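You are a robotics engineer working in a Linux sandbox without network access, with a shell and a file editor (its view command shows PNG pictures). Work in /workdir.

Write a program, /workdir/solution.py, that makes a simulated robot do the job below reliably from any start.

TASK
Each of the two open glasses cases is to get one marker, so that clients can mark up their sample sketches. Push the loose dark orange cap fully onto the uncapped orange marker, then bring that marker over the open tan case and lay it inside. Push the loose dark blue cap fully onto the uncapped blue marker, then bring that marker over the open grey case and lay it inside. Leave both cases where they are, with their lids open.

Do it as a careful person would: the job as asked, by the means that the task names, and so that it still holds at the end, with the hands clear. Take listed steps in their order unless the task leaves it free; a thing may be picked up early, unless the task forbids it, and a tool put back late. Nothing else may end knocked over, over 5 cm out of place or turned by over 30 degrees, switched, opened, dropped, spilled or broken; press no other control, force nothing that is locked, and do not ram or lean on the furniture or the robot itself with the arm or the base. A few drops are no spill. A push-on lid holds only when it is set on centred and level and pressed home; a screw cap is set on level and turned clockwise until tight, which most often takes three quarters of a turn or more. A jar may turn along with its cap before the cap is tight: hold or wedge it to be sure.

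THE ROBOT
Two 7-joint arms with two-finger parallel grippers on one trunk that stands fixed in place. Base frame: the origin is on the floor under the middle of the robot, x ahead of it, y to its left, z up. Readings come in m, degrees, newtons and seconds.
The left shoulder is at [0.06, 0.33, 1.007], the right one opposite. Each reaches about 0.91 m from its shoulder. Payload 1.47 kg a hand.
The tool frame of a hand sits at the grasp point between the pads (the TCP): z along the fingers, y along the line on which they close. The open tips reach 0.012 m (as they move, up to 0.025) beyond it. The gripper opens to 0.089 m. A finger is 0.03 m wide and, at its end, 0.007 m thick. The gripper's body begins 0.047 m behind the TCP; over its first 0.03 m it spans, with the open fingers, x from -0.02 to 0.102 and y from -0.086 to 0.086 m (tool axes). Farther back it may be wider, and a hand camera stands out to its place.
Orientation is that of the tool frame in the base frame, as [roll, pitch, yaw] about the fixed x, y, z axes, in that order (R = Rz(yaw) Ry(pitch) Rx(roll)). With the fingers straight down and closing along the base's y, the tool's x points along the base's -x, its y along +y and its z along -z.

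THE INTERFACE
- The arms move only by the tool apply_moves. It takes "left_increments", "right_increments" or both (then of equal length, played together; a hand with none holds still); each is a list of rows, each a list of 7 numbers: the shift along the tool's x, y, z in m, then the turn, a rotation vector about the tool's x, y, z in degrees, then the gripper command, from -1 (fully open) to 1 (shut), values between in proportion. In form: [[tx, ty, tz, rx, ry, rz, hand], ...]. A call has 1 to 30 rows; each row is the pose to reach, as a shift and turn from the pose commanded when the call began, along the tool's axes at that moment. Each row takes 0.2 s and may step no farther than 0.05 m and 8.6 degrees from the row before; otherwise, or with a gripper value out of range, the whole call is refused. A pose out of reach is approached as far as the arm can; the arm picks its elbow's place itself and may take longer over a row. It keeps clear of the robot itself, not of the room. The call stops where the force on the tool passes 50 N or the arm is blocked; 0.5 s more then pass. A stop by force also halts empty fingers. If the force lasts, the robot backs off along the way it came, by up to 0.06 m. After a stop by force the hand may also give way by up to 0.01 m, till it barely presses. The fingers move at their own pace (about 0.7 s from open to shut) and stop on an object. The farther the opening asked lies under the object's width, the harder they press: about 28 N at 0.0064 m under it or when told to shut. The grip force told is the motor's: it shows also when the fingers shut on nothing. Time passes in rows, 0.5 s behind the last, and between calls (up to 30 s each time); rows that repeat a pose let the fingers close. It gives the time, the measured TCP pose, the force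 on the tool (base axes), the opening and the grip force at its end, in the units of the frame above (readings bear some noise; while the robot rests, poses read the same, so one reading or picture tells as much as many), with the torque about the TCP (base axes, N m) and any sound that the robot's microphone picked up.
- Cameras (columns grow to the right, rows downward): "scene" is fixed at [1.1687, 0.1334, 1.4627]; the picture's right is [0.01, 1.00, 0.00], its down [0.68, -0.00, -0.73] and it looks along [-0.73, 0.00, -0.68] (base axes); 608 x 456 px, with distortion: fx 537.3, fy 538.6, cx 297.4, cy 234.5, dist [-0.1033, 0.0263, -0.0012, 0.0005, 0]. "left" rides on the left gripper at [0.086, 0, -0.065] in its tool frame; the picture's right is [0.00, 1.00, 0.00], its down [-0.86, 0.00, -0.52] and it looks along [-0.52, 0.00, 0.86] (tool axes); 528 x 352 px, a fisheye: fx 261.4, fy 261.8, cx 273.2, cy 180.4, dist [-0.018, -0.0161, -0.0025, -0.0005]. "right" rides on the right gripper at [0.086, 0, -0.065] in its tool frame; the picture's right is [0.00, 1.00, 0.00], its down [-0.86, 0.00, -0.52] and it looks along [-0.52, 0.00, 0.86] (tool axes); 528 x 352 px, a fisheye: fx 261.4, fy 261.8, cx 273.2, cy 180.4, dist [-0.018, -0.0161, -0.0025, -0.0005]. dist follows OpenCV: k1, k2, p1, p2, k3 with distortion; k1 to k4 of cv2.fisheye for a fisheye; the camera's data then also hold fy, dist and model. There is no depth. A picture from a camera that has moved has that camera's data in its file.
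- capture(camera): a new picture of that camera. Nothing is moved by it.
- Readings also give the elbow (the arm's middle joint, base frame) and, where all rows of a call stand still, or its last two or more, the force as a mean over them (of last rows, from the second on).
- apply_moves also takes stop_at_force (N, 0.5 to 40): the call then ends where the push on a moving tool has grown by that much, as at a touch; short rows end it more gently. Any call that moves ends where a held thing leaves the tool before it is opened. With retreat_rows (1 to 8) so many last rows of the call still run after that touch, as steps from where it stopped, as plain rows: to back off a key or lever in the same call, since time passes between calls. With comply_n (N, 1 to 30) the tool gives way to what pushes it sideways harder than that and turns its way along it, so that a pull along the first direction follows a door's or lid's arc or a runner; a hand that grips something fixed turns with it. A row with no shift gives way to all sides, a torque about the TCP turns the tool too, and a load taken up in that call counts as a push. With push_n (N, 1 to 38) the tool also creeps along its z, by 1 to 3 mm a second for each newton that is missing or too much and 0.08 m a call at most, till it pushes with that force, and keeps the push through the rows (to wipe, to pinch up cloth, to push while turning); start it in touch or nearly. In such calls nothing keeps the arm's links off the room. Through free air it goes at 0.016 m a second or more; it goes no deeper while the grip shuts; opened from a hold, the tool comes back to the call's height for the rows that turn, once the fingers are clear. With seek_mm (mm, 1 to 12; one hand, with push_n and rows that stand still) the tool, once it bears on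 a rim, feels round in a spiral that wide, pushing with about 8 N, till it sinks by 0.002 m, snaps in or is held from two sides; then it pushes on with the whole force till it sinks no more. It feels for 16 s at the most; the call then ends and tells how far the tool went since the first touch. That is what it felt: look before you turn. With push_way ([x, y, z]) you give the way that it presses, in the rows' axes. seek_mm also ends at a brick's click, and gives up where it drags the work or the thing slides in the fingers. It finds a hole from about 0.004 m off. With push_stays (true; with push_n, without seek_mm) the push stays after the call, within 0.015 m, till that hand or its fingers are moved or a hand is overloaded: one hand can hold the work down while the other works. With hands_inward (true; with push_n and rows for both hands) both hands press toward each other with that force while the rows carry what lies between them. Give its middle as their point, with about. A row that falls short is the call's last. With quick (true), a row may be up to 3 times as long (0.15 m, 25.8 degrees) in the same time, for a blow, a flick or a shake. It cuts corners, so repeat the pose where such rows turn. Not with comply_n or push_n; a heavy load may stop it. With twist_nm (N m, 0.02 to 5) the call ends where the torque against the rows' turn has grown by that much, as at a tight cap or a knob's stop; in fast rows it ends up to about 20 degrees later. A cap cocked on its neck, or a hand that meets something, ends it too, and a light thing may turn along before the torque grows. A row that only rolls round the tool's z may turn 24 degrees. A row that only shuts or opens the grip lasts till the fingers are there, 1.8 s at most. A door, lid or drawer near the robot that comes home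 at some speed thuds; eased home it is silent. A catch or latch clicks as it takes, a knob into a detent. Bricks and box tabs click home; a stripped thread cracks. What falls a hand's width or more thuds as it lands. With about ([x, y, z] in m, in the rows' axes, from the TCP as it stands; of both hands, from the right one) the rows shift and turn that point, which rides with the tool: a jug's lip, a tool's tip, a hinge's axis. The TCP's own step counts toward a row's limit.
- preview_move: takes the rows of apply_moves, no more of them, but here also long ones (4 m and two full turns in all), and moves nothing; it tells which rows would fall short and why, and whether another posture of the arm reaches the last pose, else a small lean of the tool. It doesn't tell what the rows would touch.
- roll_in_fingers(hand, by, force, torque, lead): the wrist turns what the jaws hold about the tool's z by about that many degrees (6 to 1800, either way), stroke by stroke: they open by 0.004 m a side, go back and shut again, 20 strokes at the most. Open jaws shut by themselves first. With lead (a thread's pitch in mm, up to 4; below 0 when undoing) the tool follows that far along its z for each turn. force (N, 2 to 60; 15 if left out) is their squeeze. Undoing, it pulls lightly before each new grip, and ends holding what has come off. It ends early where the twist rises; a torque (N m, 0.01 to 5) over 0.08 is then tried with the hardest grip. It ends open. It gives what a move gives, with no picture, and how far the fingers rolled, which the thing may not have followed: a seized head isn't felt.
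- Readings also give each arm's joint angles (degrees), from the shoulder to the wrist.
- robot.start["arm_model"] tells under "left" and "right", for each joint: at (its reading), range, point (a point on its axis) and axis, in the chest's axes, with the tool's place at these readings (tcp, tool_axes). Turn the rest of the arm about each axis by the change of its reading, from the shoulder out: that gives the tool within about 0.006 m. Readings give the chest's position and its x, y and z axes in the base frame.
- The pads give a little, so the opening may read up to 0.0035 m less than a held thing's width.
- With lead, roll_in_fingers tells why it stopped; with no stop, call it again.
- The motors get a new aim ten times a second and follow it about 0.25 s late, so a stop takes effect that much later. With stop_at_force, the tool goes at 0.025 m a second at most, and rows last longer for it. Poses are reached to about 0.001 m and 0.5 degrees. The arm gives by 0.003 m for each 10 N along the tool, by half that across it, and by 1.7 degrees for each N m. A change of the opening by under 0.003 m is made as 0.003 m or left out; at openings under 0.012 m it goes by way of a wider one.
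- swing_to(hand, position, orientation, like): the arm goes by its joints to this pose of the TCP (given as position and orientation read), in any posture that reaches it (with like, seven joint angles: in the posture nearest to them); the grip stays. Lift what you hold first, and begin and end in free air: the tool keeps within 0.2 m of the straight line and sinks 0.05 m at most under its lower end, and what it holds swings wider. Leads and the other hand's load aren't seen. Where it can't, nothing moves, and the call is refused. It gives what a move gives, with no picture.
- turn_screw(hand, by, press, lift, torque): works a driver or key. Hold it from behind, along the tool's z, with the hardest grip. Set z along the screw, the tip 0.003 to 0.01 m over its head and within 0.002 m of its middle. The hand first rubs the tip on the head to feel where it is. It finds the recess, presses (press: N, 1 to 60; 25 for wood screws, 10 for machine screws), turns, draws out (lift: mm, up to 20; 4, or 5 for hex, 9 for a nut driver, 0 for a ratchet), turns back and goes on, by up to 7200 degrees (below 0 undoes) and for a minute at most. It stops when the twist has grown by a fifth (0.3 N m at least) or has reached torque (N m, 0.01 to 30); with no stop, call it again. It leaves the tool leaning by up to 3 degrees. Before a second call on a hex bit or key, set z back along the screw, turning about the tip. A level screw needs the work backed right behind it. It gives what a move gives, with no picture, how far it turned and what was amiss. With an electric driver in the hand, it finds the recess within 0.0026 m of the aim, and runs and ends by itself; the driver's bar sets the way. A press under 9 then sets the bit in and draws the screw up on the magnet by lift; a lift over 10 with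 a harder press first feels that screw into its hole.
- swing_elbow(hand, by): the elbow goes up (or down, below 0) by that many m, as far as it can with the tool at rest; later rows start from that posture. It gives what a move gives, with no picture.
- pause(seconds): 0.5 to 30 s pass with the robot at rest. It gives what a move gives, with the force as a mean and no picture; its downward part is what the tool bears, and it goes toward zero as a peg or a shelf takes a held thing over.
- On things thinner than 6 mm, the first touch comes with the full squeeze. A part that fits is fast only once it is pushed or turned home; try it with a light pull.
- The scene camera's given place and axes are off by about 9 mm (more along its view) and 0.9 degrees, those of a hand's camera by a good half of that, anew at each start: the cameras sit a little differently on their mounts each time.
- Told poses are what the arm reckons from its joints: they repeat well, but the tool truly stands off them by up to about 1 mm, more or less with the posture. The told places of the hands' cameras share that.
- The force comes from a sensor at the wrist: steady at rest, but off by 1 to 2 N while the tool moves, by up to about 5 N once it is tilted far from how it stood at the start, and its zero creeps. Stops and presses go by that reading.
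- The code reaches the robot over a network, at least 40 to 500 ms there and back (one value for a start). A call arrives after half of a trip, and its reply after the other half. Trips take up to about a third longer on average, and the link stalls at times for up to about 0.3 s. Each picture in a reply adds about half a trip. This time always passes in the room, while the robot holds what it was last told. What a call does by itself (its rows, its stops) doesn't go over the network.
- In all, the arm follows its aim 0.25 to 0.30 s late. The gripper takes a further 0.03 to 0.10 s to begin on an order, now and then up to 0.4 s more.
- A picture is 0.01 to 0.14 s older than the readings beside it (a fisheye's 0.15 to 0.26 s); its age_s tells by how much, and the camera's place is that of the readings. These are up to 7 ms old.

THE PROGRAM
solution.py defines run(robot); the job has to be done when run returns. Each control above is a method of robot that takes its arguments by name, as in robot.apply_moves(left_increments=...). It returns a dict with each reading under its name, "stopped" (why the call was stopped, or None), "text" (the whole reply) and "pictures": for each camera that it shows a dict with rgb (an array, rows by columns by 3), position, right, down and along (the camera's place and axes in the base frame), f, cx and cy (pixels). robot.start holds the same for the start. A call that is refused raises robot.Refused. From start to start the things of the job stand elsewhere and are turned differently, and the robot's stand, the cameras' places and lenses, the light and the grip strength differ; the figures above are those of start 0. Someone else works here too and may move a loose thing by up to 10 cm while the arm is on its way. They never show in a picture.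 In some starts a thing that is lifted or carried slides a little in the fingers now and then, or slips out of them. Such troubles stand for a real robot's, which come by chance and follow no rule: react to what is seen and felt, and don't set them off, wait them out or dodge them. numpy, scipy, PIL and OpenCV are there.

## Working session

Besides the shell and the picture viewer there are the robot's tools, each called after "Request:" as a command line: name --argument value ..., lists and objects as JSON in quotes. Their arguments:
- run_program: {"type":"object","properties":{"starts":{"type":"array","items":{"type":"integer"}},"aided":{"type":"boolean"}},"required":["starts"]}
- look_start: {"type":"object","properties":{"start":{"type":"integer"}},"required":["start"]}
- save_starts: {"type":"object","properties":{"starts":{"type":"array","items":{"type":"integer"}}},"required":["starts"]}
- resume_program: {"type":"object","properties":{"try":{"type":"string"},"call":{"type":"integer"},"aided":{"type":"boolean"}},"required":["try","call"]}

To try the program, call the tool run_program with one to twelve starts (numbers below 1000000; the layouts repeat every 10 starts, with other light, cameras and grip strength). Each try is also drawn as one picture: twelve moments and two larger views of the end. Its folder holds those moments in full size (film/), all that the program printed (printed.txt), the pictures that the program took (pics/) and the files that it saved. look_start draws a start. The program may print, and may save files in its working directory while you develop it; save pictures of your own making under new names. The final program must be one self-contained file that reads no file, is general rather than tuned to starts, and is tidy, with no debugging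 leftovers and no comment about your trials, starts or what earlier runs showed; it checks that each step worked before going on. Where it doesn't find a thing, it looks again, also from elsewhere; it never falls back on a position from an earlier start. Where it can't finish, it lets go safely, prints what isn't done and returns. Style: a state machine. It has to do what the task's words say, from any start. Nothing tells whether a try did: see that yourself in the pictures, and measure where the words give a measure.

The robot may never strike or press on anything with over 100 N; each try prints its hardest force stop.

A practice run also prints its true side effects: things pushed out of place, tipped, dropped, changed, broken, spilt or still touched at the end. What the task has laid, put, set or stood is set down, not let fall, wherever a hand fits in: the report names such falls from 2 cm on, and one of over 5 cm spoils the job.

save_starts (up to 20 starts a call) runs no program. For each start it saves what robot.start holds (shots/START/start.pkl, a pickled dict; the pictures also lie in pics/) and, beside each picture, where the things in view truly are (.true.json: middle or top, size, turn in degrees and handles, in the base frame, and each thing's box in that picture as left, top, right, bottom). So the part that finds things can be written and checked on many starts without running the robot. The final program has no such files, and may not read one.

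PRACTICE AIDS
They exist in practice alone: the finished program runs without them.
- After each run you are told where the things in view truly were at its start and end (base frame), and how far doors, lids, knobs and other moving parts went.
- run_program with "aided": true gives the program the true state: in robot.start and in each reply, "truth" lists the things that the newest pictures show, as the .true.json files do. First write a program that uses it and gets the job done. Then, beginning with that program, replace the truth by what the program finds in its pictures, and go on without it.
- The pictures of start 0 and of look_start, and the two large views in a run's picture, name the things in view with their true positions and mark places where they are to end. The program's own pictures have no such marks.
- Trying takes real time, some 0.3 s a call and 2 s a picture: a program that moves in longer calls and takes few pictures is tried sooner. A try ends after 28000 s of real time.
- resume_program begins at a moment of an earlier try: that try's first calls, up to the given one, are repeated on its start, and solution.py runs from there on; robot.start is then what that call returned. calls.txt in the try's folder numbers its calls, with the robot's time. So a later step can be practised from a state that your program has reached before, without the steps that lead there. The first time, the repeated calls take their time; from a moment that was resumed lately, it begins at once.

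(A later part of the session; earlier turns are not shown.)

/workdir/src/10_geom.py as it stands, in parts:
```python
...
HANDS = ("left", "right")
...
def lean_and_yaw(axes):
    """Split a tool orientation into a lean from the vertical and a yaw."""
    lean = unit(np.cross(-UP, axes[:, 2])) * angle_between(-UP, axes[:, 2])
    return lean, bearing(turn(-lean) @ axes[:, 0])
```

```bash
s=s.rstrip('\n')+'''
RELEASE_OPENING, LEAST_GRIP = 0.026, 0.009

# Between the two hands: stiffness in N/m and the hardest push in N.
STIFFNESS, MOST_PUSH = 900.0, 26.0

# Poses of the left hand for the first look (x, y, z, yaw, pitch); the right one mirrors them.
SURVEY_POSES = ((0.56, 0.22, 0.97, -90, 0), (0.53, 0.21, 1.00, -10, 28), (0.60, 0.14, 0.92, 10, 0))

# Sideways offsets of the cap to try in turn, should its rim catch on the neck.
PROBES = [(0.0, 0.0)] + [(r * np.cos(a), r * np.sin(a))
                         for r, phase in ((0.0016, 0.0), (0.0028, 0.5))
                         for a in (np.array([0, 3, 1, 4, 2, 5]) + phase) * np.pi / 3]

# How often a state may be entered for one marker.
VISITS = {"search": 8, "take": 16, "set_down": 8, "line_up": 7, "lay": 9, "confirm": 5, "decide": 80}


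'''
open(p,'w').write(s)
E
cat > dev/stub_eyes.py <<'E'
NAMES={'orange':'carrot orange marker','blue':'harbour blue marker'}
class Eyes:
    def __init__(s,arms,world): s.arms,s.world=arms,world; s.seen={}
    def view(s,hand,pic): return None
    def look(s,hand): s.arms.picture(hand); return None
    def calibrate(s,views): s.world.table=0.75
    def last_seen(s,name): return s.seen.get(name)
    def update(s,views):
        tr={t['name']:t for t in s.arms.robot.truth}
        for c in('tan','grey'):
            if c+' case' in tr: t=tr[c+' case']; s.world.cases[c]=Case(c,pose([*t['top'][:2],0.75],turn([0,0,t['yaw']])))
        for c,n in NAMES.items():
            m,k=tr.get(n),tr.get(n+' cap')
            capped=m and k and np.linalg.norm(np.subtract(m['centre'],k['centre']))<0.066 and abs(m['tilt']-k['tilt'])<3
            for kind,t in(('marker',m),('cap',k)):
                if not t or s.world.holder((c,kind)): continue
                if kind=='cap' and (capped or s.world.part((c,'marker')) and s.world.part((c,'marker')).kind=='capped'): s.world.loose.pop((c,kind),None); continue
                ax=UP if t['tilt']<20 else heading(t['yaw']+90)
                if capped: ax=unit(np.subtract(k['centre'],m['centre']))
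                cen=np.array(t['centre']); cen[2]=0.7695 if t['tilt']<20 else s.world.floor(cen)+RADIUS
                s.world.loose[c,kind]=Part('capped' if capped else kind,c,pose(cen-ax*LENGTH[kind]/2,axes_from(ax,[0,1,0])))
    def check_grips(s,hands,together=False):
        for h in hands: s.look(h)
E
cat > dev/spy.py <<'E'

# ---- development only: record calls, pictures and truth
import pickle, time, traceback
np.set_printoptions(precision=4, suppress=True, linewidth=200)
class Spy:
    def __init__(s,robot):
        s.r=robot; s.start=robot.start; s.Refused=robot.Refused; s.truth=robot.start.get('truth') or []; s.last=robot.start
        s.pics=[]; s.trace=[]; s.state='start'; s.m=None; s.n=0
        for c in ('left','right'): s.keep(c,robot.start['pictures'][c])
    def tools(s): return {h:pose(s.last[h+'_position'],Rotation.from_euler('xyz',s.last[h+'_orientation'],degrees=True).as_matrix()) for h in HANDS}
    def belief(s):
        if not s.m: return None
        w=s.m.world; f=lambda p: p and (p.kind,p.colour,p.frame.copy())
        return dict(held={h:f(p) for h,p in w.held.items()},loose={k:f(p) for k,p in w.loose.items()},cases={k:c.frame.copy() for k,c in w.cases.items()},table=w.table,mounts=dict(getattr(s.m.eyes,'mounts',{})))
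    def keep(s,c,p):
        s.pics.append(dict(cam=c,tag=s.state,pic=p,T=s.tools(),w={h:s.last[h+'_width'] for h in HANDS},truth=s.truth,belief=s.belief(),n=s.n,clock=s.last['clock']))
    def __getattr__(s,name):
        def call(**kw):
            r=getattr(s.r,name)(**kw); s.n+=1
            s.truth=r.get('truth') or []
            if 'left_position' in r:
                s.last=r
                s.trace.append(dict(n=s.n,name=name,state=s.state,clock=r['clock'],T=s.tools(),w={h:r[h+'_width'] for h in HANDS},G={h:r[h+'_gripper_force'] for h in HANDS},F={h:r[h+'_wrist_force'] for h in HANDS},q={h:r[h+'_joint angles'] for h in HANDS},truth=s.truth,stopped=r['stopped'],heard=r.get('heard'),belief=s.belief()))
                if r['stopped'] or r.get('heard') or 'short' in r['text']: print('   #%d'%s.n,(r['stopped'] or '')[:90],r.get('heard') or '',[l[:150] for l in r['text'].split('\n') if 'short' in l])
            if name=='preview_move' and 'short' in r['text']: print('   #%d preview'%s.n,r['text'][:170])
            if name=='capture': s.keep(kw['camera'],r['pictures'][kw['camera']])
            return r
        return call
def run(robot):
    spy=Spy(robot); m=Machine(spy); spy.m=m; step=m.step
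    def traced(state):
        spy.state=state.__name__; t=time.process_time()
        if spy.state!='decide': print('#%d t=%.0f'%(spy.n,spy.last['clock']),spy.state,m.task if spy.state in('take','set_down') else '')
        r=step(state); t=time.process_time()-t
        if t>6: print('   cpu %.1f'%t,spy.state)
        return r
    m.step=traced
    try: m.run()
    except Exception: traceback.print_exc(file=__import__('sys').stdout)
    pickle.dump(dict(pics=spy.pics,trace=spy.trace),open('log.pkl','wb'))
    print('.'*3000)
E
cat > build.sh <<'E'
#!/bin/bash
cd /workdir
case $1 in
 stub) cat src/[0-4]*.py dev/stub_eyes.py src/[67]*.py dev/spy.py > solution.py;;
 spy) cat src/*.py dev/spy.py > solution.py;;
 *) cat src/*.py > solution.py;;
esac
python3 -c "import ast;ast.parse(open('solution.py').read())"
E
chmod +x build.sh; sed -i "s/    print('.'\*3000)//" dev/spy.py; ./build.sh stub
```

```text
(no output)
```

Request:
run_program --starts '[2]' --aided true

```text
start 2: the program ran to its end; ended at 392 s after 309 calls; force stops 0; side effects: none; picture: runs/008_start2/film.png
truly, at the start (base frame, m): carrot orange marker middle [0.695, -0.03, 0.758], turned -90.0 degrees; tan case top [0.492, 0.247, 0.752], turned -62.0 degrees; harbour blue marker middle [0.625, -0.08, 0.758], turned -90.0 degrees; grey case top [0.669, -0.182, 0.752], turned -20.0 degrees; tan case lid middle [0.546, 0.276, 0.808], turned to 100.0 degrees (shut 0.0, open 100.0); grey case lid middle [0.689, -0.125, 0.808], turned to 100.0 degrees (shut 0.0, open 100.0); tan glasses case middle [0.492, 0.247, 0.761], turned -62.0 degrees; grey glasses case middle [0.669, -0.182, 0.761], turned -20.0 degrees; harbour blue marker cap middle [0.58, 0.06, 0.769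], turned -90.0 degrees; carrot orange marker cap middle [0.68, 0.05, 0.769], turned -90.0 degrees; eraser middle [0.83, -0.31, 0.756], turned -20.0 degrees; black felt pen cap middle [0.886, -0.162, 0.757], turned -120.0 degrees; caliper slide middle [0.827, -0.417, 0.753], slid to 0.0 (shut 0.0, open 0.15)
truly, at the end (base frame, m): carrot orange marker middle [0.484, 0.253, 0.76], turned 28.0 degrees; tan case top [0.487, 0.249, 0.752], turned -62.0 degrees; harbour blue marker middle [0.664, -0.183, 0.76], turned -110.0 degrees; grey case top [0.669, -0.182, 0.752], turned -20.0 degrees; tan case lid middle [0.542, 0.278, 0.808], turned to 100.0 degrees (shut 0.0, open 100.0); tan glasses case middle [0.487, 0.249, 0.761], turned -62.0 degrees; grey glasses case middle [0.669, -0.182, 0.761], turned -20.0 degrees; harbour blue marker cap middle [0.723, -0.205, 0.76], turned -110.0 degrees; carrot orange marker cap middle [0.513, 0.196, 0.76], turned -152.0 degrees; grey case lid middle [0.689, -0.124, 0.808], turned to 100.0 degrees (shut 0.0, open 100.0); eraser middle [0.83, -0.31, 0.756], turned -20.0 degrees; caliper slide middle [0.827, -0.417, 0.753], slid to 0.0 (shut 0.0, open 0.15); caliper middle [0.824, -0.484, 0.752], turned -90.0 degrees; black felt pen cap middle [0.886, -0.162, 0.757], turned -120.0 degrees; sunglasses sketch middle [1.018, 0.286, 0.75], its own corners [[0.844, 0.318, 0.75], [0.943, 0.126, 0.75], [1.191, 0.254, 0.75], [1.092, 0.446, 0.75]], 100% lying open
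truly, parts that move: tan case lid turns from 0 (shut) to 100 (open) degrees: 100 at the start, 100 to 100 on the way, 100 at the end; grey case lid turns from 0 (shut) to 100 (open) degrees: 100 at the start, 100 to 100 on the way, 100 at the end; caliper slide slides from 0 (shut) to 150 (open) mm: 0 at the start, 0 to 0 on the way, 0 at the end; ruler roller turns from 0 (shut) to 360 (open) degrees: 0.1 at the start, 0.1 to 0.1 on the way, 0.1 at the end
#0 t=0 survey 
#9 t=12 take ('right', ('orange', 'cap'))
#20 t=29 take ('left', ('orange', 'marker'))
#36 t=53 line_up 
#43 t=64 slip_on 
#63 t=84 press_home 
   #79  snap []
#106 t=141 lay 
   #108 preview left hand would fall short: row 21, 22, 23, 24, 25 (row 21: joint 7 at its end (1 is at the shoulder); short by 0.001 m and 37.0 degrees; another posture of the arm reach
   #109 preview left hand would fall short: row 22, 23, 24, 25, 26 (row 22: joint 7 at its end (1 is at the shoulder); short by 0.001 m and 33.0 degrees; another posture of the arm reach
   #110 preview left hand would fall short: row 16, 17, 18 (row 16: the arm would meet the robot's body; short by 0.001 m and 30.0 degrees; another posture of the arm reaches the last po
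#110 t=141 set_down left
#118 t=156 take ('left', ('orange', 'marker'))
#127 t=168 lay 
#137 t=183 confirm 
#138 t=183 take ('left', ('blue', 'cap'))
#149 t=199 take ('right', ('blue', 'marker'))
#160 t=217 line_up 
#167 t=228 slip_on 
#254 t=317 press_home 
   #268  snap []
#295 t=370 lay 
#306 t=389 confirm 
#307 t=389 finish 
Both markers are capped and lie in their cases.
```

View /workdir/runs/008_start2/film.png

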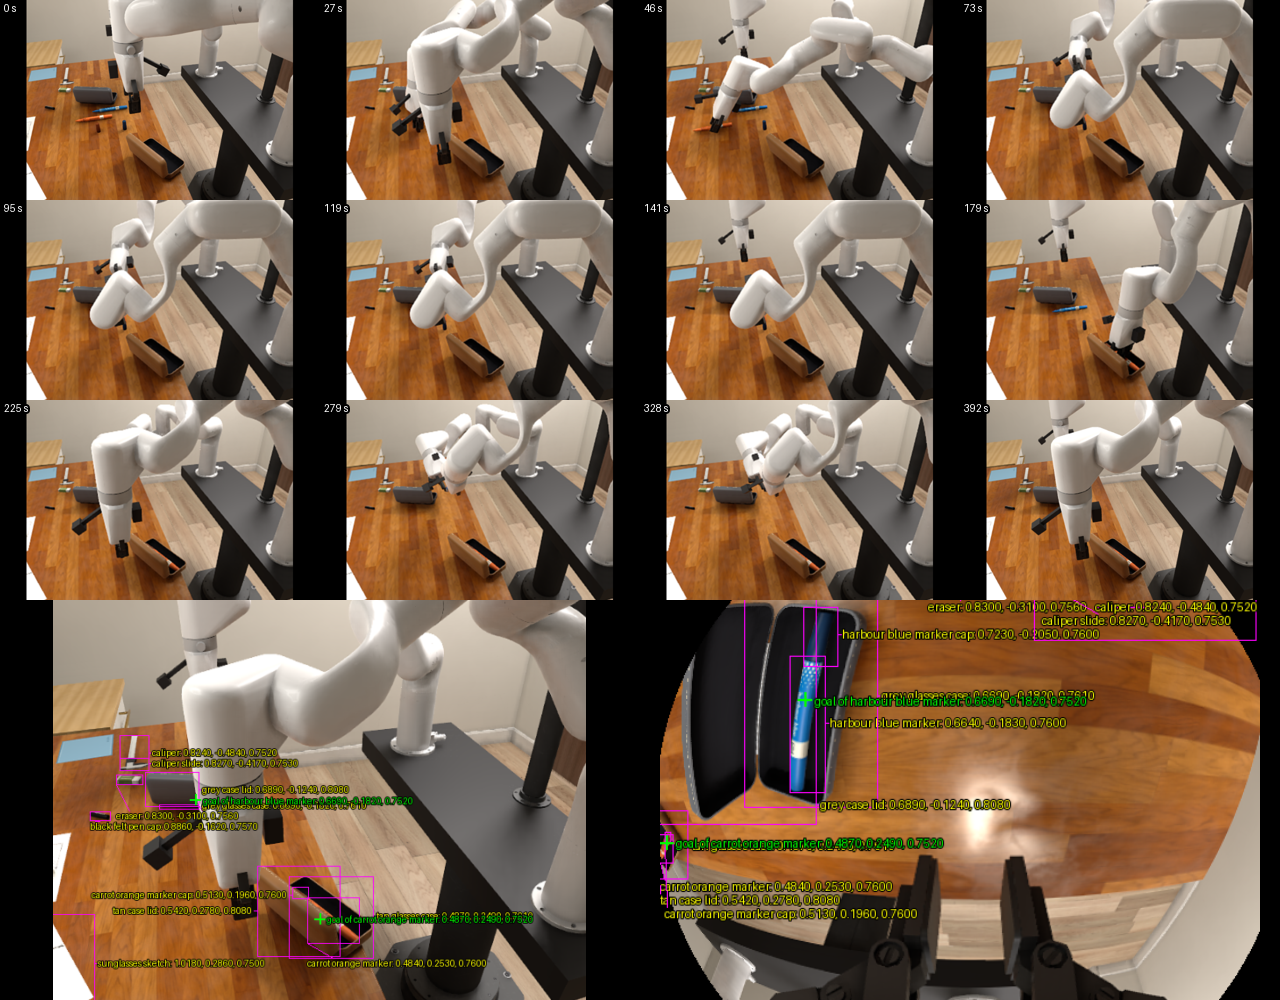

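```bash
cd /workdir; cat > dev/tr.py <<'E'
exec(open('dev/util.py').read())
D=pickle.load(open(sys.argv[1]+'/log.pkl','rb')); lo,hi=int(sys.argv[2]),int(sys.argv[3]); hands=sys.argv[4:] or HANDS
for t in D['trace']:
    if lo<=t['n']<=hi and t['name']!='pause':
        s='%d %s %.0f'%(t['n'],t['state'],t['clock'])
        for h in hands:
            l,y=lean_and_yaw(t['T'][h][:3,:3]); s+=' | %s lean %.0f yaw %.0f w %.1f F %s q %s'%(np.round(t['T'][h][:3,3],3),np.linalg.norm(l),y,t['w'][h]*1000,np.round(t['F'][h]).astype(int),np.round(t['q'][h]).astype(int))
        print(s)
E
python3 dev/tr.py runs/008_start2 26 43 left;  python3 dev/tr.py runs/008_start2 105 136 left
```

```text
28 take 42 | [0.738 0.009 0.82 ] lean 30 yaw 1 w 38.1 F [0 0 0] q [ 63  66 -54  75  51  36   7]
30 take 43 | [0.738 0.009 0.82 ] lean 30 yaw 1 w 38.1 F [0 0 0] q [ 64  66 -54  76  51  35   7]
31 take 46 | [0.761 0.009 0.781] lean 30 yaw 1 w 38.1 F [0 0 0] q [ 58  73 -52  67  51  35  10]
32 take 48 | [0.761 0.01  0.78 ] lean 30 yaw 1 w 38.1 F [0 0 0] q [ 57  72 -51  67  51  35   9]
33 take 49 | [0.761 0.01  0.781] lean 30 yaw 1 w 38.1 F [0 0 0] q [ 58  72 -52  67  51  34   9]
35 take 51 | [0.76  0.009 0.781] lean 30 yaw 1 w 15.7 F [ 0 -2  2] q [ 58  72 -52  67  51  34   9]
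36 take 53 | [0.738 0.009 0.82 ] lean 30 yaw 1 w 15.7 F [0 0 0] q [ 64  66 -55  76  51  35   7]
40 line_up 57 | [0.652 0.033 0.845] lean 34 yaw -51 w 15.7 F [0 0 0] q [ 41  40 -29  91  65  56 -72]
41 line_up 61 | [0.586 0.053 0.862] lean 62 yaw -90 w 15.7 F [0 0 0] q [  22   40  -19   94   74   83 -120]
43 line_up 64 | [0.586 0.053 0.862] lean 62 yaw -90 w 15.7 F [0 0 0] q [  22   40  -19   94   74   83 -120]
106 press_home 141 | [0.586 0.053 0.862] lean 62 yaw -90 w 15.7 F [0 0 0] q [  22   40  -18   94   74   83 -120]
113 set_down 146 | [0.592 0.023 0.833] lean 28 yaw -39 w 15.7 F [0 0 0] q [ 54  31 -31 109  62  37 -58]
114 set_down 149 | [0.598 0.    0.811] lean 30 yaw 0 w 15.7 F [0 0 0] q [ 86  51 -55 109  50  20   8]
115 set_down 152 | [ 0.598 -0.     0.782] lean 31 yaw 0 w 15.7 F [1 0 2] q [ 83  53 -50 109  52  16   6]
116 set_down 154 | [ 0.598 -0.     0.781] lean 30 yaw 0 w 26.2 F [1 1 2] q [ 83  53 -50 109  52  17   6]
117 set_down 156 | [0.597 0.    0.84 ] lean 30 yaw 0 w 26.2 F [0 0 0] q [ 89  48 -58 110  47  24   8]
119 take 158 | [0.597 0.    0.84 ] lean 30 yaw 0 w 38.5 F [0 0 0] q [ 89  48 -58 110  47  24   8]
121 take 160 | [0.609 0.004 0.822] lean 0 yaw 1 w 38.5 F [0 0 0] q [ 63  53 -49  79  42  66  10]
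123 take 162 | [0.611 0.004 0.821] lean 0 yaw 1 w 38.5 F [0 0 0] q [ 63  53 -49  79  42  66  10]
124 take 164 | [0.61  0.004 0.776] lean 0 yaw 1 w 38.5 F [ 0 -1  2] q [ 63  58 -48  80  45  62   8]
126 take 166 | [0.61  0.004 0.777] lean 0 yaw 1 w 15.0 F [ 0 -1  3] q [ 63  58 -48  80  45  62   8]
127 take 168 | [0.61  0.004 0.821] lean 0 yaw 1 w 15.0 F [0 0 0] q [ 63  54 -49  79  42  66  10]
130 lay 173 | [0.479 0.25  0.836] lean 10 yaw -62 w 15.0 F [0 0 0] q [103   6 -89 144  -1  29 -47]
134 lay 175 | [0.483 0.251 0.822] lean 13 yaw -61 w 15.0 F [0 0 0] q [ 86   4 -74 148  13  18 -61]
135 lay 179 | [0.482 0.252 0.781] lean 10 yaw -62 w 15.0 F [0 0 0] q [ 76  20 -59 143  27  22 -67]
136 lay 181 | [0.483 0.252 0.781] lean 10 yaw -62 w 25.9 F [1 0 2] q [ 76  20 -59 143  27  22 -67]
```

```bash
cd /workdir && ls . src dev runs && cat build.sh && wc -l src/* dev/*.py && cat src/00_head.py src/10_geom.py src/20_shapes.py
```

```text
.:
build.sh
dev
pics
runs
shots
solution.py
src
start0

dev:
a.png
b.png
cal0.py
d0.npy
e1.py
e2.py
e3.py
e4.py
e5.py
e6.py
h.png
head.py
lib0.py
m0.png
m1.png
spy.py
stub_eyes.py
t1.py
tab.py
tr.py
util.py
z.png

runs:
002_start0
003_start0
004_start0
005_start2
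005_start8
006_start0
007_start0
008_start2

src:
00_head.py
10_geom.py
20_shapes.py
30_arms.py
40_view.py
60_plan.py
65_joint.py
70_machine.py
#!/bin/bash
cd /workdir
case $1 in
 stub) cat src/[0-4]*.py dev/stub_eyes.py src/[67]*.py dev/spy.py > solution.py;;
 spy) cat src/*.py dev/spy.py > solution.py;;
 *) cat src/*.py > solution.py;;
esac
python3 -c "import ast;ast.parse(open('solution.py').read())"
   52 src/00_head.py
   79 src/10_geom.py
  190 src/20_shapes.py
  121 src/30_arms.py
   46 src/40_view.py
  271 src/60_plan.py
   91 src/65_joint.py
  362 src/70_machine.py
   71 dev/cal0.py
   22 dev/e1.py
   42 dev/e2.py
   24 dev/e3.py
   15 dev/e4.py
   23 dev/e5.py
   24 dev/e6.py
    6 dev/head.py
   65 dev/lib0.py
   41 dev/spy.py
   23 dev/stub_eyes.py
   20 dev/t1.py
    7 dev/tab.py
    8 dev/tr.py
   25 dev/util.py
 1628 total
"""Cap the orange and the blue marker and lay each one in its glasses case.

A state machine. The hand cameras calibrate themselves on the table's grain, find
the things by colour and fit their outlines. One hand takes the cap, the other the
marker; they are lined up by eye, pushed together till the cap snaps home, and the
marker is tilted into its case. Every state checks its result and picks the next.
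"""

import itertools
from collections import Counter
from dataclasses import dataclass, replace
from functools import lru_cache

import cv2
import numpy as np
from scipy.spatial.transform import Rotation

JOBS = (("orange", "tan"), ("blue", "grey"))

# Sizes in metres. Profiles are (distance along the axis, radius).
RADIUS = 0.0076
MARKER_LENGTH, SHOULDER, CAP_LENGTH = 0.150, 0.119, 0.039
BAND = (0.0355, 0.050)
BARREL = ((0.0, 0.0064), (BAND[0], RADIUS), (SHOULDER, RADIUS))
NIB = ((SHOULDER, 0.0052), (0.136, 0.0052), (0.142, 0.0028), (MARKER_LENGTH, 0.0014))
CAP = ((0.0, RADIUS), (CAP_LENGTH, 0.0062))
LENGTH = {"marker": MARKER_LENGTH, "cap": CAP_LENGTH, "capped": SHOULDER + CAP_LENGTH}

CASE_INNER, CASE_OUTER = (0.080, 0.035), (0.0835, 0.0385)
CASE_FLOOR, CASE_RIM, CASE_CORNER = 0.002, 0.022, 0.012
LID_ANGLE, LID_DEPTH = 100.0, 0.022

FULL_OPENING, FINGER_HALF, FINGER_THICK = 0.0887, 0.015, 0.007
WRIST_BACK, WRIST_ASIDE = 0.247, 0.076
MAX_STRETCH, MAX_WRIST_ROLL = 0.635, 150.0
RELEASE_OPENING, LEAST_GRIP = 0.026, 0.009

# Between the two hands: stiffness in N/m and the hardest push in N.
STIFFNESS, MOST_PUSH = 900.0, 26.0

# Poses of the left hand for the first look (x, y, z, yaw, pitch); the right one mirrors them.
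SURVEY_POSES = ((0.56, 0.22, 0.97, -90, 0), (0.53, 0.21, 1.00, -10, 28), (0.60, 0.14, 0.92, 10, 0))

# Sideways offsets of the cap to try in turn, should its rim catch on the neck.
PROBES = [(0.0, 0.0)] + [(r * np.cos(a), r * np.sin(a))
                         for r, phase in ((0.0016, 0.0), (0.0028, 0.5))
                         for a in (np.array([0, 3, 1, 4, 2, 5]) + phase) * np.pi / 3]

# How often a state may be entered for one marker.
VISITS = {"search": 8, "take": 16, "set_down": 8, "line_up": 7, "lay": 9, "confirm": 5, "decide": 80}


# ---------------------------------------------------------------- geometry

UP = np.array([0.0, 0.0, 1.0])
HANDS = ("left", "right")
OTHER = {"left": "right", "right": "left"}
OUTWARD = {"left": 1.0, "right": -1.0}


def unit(v):
    v = np.asarray(v, float)
    return v / max(np.linalg.norm(v), 1e-12)


def turn(vector):
    """Rotation matrix of a rotation vector given in degrees."""
    return Rotation.from_rotvec(np.asarray(vector, float), degrees=True).as_matrix()


def turn_vector(matrix):
    return Rotation.from_matrix(matrix).as_rotvec(degrees=True)


def pose(position, axes=None):
    matrix = np.eye(4)
    matrix[:3, 3] = position
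    if axes is not None:
        matrix[:3, :3] = axes
    return matrix


def inverse(matrix):
    return pose(-matrix[:3, :3].T @ matrix[:3, 3], matrix[:3, :3].T)


def apply(matrix, points):
    return points @ matrix[:3, :3].T + matrix[:3, 3]


def shifted(matrix, shift):
    return pose(matrix[:3, 3] + shift, matrix[:3, :3])


def axes_from(z, x):
    """Axes with the given z, and x as near as possible to the given one."""
    z = unit(z)
    x = np.asarray(x, float) - z * np.dot(x, z)
    if np.linalg.norm(x) < 1e-6:
        x = np.cross(z, np.eye(3)[np.argmin(abs(z))])
    x = unit(x)
    return np.array([x, np.cross(z, x), z]).T


def heading(degrees):
    return np.array([np.cos(np.radians(degrees)), np.sin(np.radians(degrees)), 0.0])


def bearing(v):
    return np.degrees(np.arctan2(v[1], v[0]))


def angle_between(a, b):
    return np.degrees(np.arctan2(np.linalg.norm(np.cross(a, b)), np.dot(a, b)))


def wrap(degrees):
    return (degrees + 180.0) % 360.0 - 180.0


def hand_axes(yaw, pitch=0.0, roll=0.0):
    """Fingers down, camera toward the heading yaw; pitch swings the fingers that way."""
    return axes_from(-UP, heading(yaw)) @ turn([0, pitch, 0]) @ turn([roll, 0, 0])


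def lean_and_yaw(axes):
    """Split a tool orientation into a lean from the vertical and a yaw."""
    lean = unit(np.cross(-UP, axes[:, 2])) * angle_between(-UP, axes[:, 2])
    return lean, bearing(turn(-lean) @ axes[:, 0])


# ---------------------------------------------------------------- shapes

@dataclass
class Box:
    frame: np.ndarray
    half: np.ndarray

    @staticmethod
    def spanning(x, y, z):
        ends = np.sort([x, y, z], axis=1)
        return Box(pose(ends.mean(1)), np.diff(ends, axis=1)[:, 0] / 2)

    def moved(self, matrix):
        return Box(matrix @ self.frame, self.half)

    def distance(self, points):
        over = abs((points - self.frame[:3, 3]) @ self.frame[:3, :3]) - self.half
        return np.linalg.norm(np.maximum(over, 0), axis=-1) + np.minimum(over.max(-1), 0)

    def surface(self, spacing):
        ticks = [np.linspace(-h, h, int(np.ceil(2 * h / spacing)) + 1) for h in self.half]
        grid = np.stack(np.meshgrid(*ticks, indexing="ij"), -1).reshape(-1, 3)
        return apply(self.frame, grid[(abs(grid) > self.half - 1e-9).any(1)])

    def hides(self, eye, points, margin=0.0):
        """Which of the points lie behind the box, seen from the eye."""
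        start = (eye - self.frame[:3, 3]) @ self.frame[:3, :3]
        way = (points - eye) @ self.frame[:3, :3] + 1e-12
        a, b = (-self.half - margin - start) / way, (self.half + margin - start) / way
        enter, leave = np.minimum(a, b).max(-1), np.maximum(a, b).min(-1)
        return (enter < leave) & (enter < 1) & (enter > 0)


def clearance(points, boxes):
    """Least distance of the points from the boxes, told up to 5 cm."""
    low, high, least = points.min(0), points.max(0), 0.05
    for box in boxes:
        centre, extent = box.frame[:3, 3], abs(box.frame[:3, :3]) @ box.half + least
        if (centre + extent > low).all() and (centre - extent < high).all():
            near = points[(abs(points - centre) < extent).all(1)]
            if len(near):
                least = min(least, box.distance(near).min())
    return least


def fingertip(opening):
    """How far the fingertips reach beyond the TCP."""
    return float(np.interp(opening, (0.0, 0.015, 0.03, 0.05, 0.07, FULL_OPENING),
                           (0.0243, 0.0253, 0.025, 0.0228, 0.0186, 0.0121)))


def finger_boxes(opening):
    inner, tip = opening / 2, fingertip(opening)
    steps = ((FINGER_HALF, 0.0, FINGER_THICK, 0.0, 0.060),
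             (0.011, 0.004, 0.014, 0.007, 0.060),
             (0.017, 0.004, 0.024, 0.040, 0.075))
    return [Box.spanning((-x, x), (side * (inner + y0), side * (inner + y1)), (tip - z0, tip - z1))
            for side in (1, -1) for x, y0, y1, z0, z1 in steps]


def hand_boxes(opening):
    """The hand in its tool frame: fingers, links, body, wrist and camera."""
    links = 0.043 + opening / 2
    return finger_boxes(opening) + [
        Box.spanning((-0.014, 0.014), (-links, links), (-0.090, fingertip(opening) - 0.062)),
        Box.spanning((-0.024, 0.024), (-0.050, 0.050), (-0.077, -0.047)),
        Box.spanning((-0.055, 0.040), (-0.053, 0.053), (-0.150, -0.077)),
        Box.spanning((-0.048, 0.048), (-0.048, 0.048), (-0.290, -0.150)),
        Box.spanning((0.068, 0.106), (-0.018, 0.018), (-0.095, -0.050)),
        Box.spanning((0.030, 0.085), (-0.010, 0.010), (-0.150, -0.085))]


@lru_cache(maxsize=None)
def hand_points(millimetres):
    return np.vstack([box.surface(0.006 if box.half.min() < 0.012 else 0.012)
                      for box in hand_boxes(millimetres / 1000)])


@dataclass
class Part:
    """A marker, a cap or a capped marker. The frame's z runs from the rear or the mouth."""
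    kind: str
    colour: str
    frame: np.ndarray

    @property
    def axis(self):
        return self.frame[:3, 2]

    @property
    def length(self):
        return LENGTH[self.kind]

    @property
    def middle(self):
        return self.at(self.length / 2)

    @property
    def upright(self):
        return abs(self.axis[2]) > 0.9

    def at(self, station):
        return self.frame[:3, 3] + np.multiply.outer(station, self.axis)

    def moved(self, matrix):
        return replace(self, frame=matrix @ self.frame)

    def profile(self):
        if self.kind == "cap":
            return np.array(CAP)
        front = NIB if self.kind == "marker" else [(SHOULDER + s, r) for s, r in CAP]
        return np.array([*BARREL, *front])

    def boxes(self):
        side = (-RADIUS * 0.9, RADIUS * 0.9)
        return [Box.spanning(side, side, (0, self.length)).moved(self.frame)]

    def points(self):
        stations = np.linspace(0, self.length, int(self.length / 0.005) + 1)
        radii = np.interp(stations, *self.profile().T)
        ring = np.array([heading(a) for a in range(0, 360, 45)])
        return apply(self.frame, (radii[:, None, None] * ring + np.outer(stations, UP)[:, None]).reshape(-1, 3))


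@dataclass
class Case:
    """An open case. Its frame lies on the table: x along it, y toward the lid."""
    colour: str
    frame: np.ndarray

    @property
    def middle(self):
        return self.frame[:3, 3]

    @property
    def lid_frame(self):
        """The lid's own frame: that of the tray, mirrored in the rim and swung open."""
        hinge = np.array([0, CASE_OUTER[1], CASE_RIM])
        swing = pose(hinge, turn([-LID_ANGLE, 0, 0])) @ pose(-hinge)
        return self.frame @ swing @ pose([0, 0, CASE_RIM])

    def moved(self, matrix):
        return replace(self, frame=matrix @ self.frame)

    def lid_box(self):
        a, b = CASE_OUTER
        return Box.spanning((-a, a), (-b, b), (0, LID_DEPTH)).moved(self.lid_frame)

    def side_walls(self):
        (a, b), height = CASE_OUTER, (0, CASE_RIM)
        return [Box.spanning((-a, a), (k * CASE_INNER[1], k * b), height).moved(self.frame) for k in (1, -1)]

    def end_walls(self):
        (a, b), height = CASE_OUTER, (0, CASE_RIM)
        return [Box.spanning((k * CASE_INNER[0], k * a), (-b, b), height).moved(self.frame) for k in (1, -1)]

    def boxes(self):
        return [self.lid_box()] + self.side_walls() + self.end_walls()

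    def covers(self, point, margin=0.0):
        return bool((abs(apply(inverse(self.frame), point)[:2]) < np.add(CASE_INNER, margin)).all())


def displacement(before, after):
    """The least motion that takes one believed pose of a thing to another."""
    if isinstance(before, Case):
        return after.frame @ inverse(before.frame)
    swing = turn(unit(np.cross(before.axis, after.axis)) * angle_between(before.axis, after.axis))
    return pose(after.middle, swing) @ pose(-before.middle)


def separation(before, after):
    """How far the ends of a thing are apart in two believed poses."""
    ends = np.outer((-1, 1), [CASE_INNER[0], 0, 0]) if isinstance(before, Case) else np.outer((0, before.length), UP)
    return np.linalg.norm(apply(before.frame, ends) - apply(after.frame, ends), axis=1).max()


def centred(part):
    """A part, in tool axes, as the closing pads leave it: midway between them."""
    flat = np.array([1.0, 0.0, 1.0])
    axis = unit(part.axis * flat)
    return replace(part, frame=pose(part.middle * flat - axis * part.length / 2, axes_from(axis, [0, 1, 0])))


def lies_in(part, case):
    ends = part.at(np.array([0.0, part.length]))
    low = ends[:, 2].max() < case.middle[2] + CASE_FLOOR + RADIUS + 0.007
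    return low and all(case.covers(end, 0.003) for end in ends)
```

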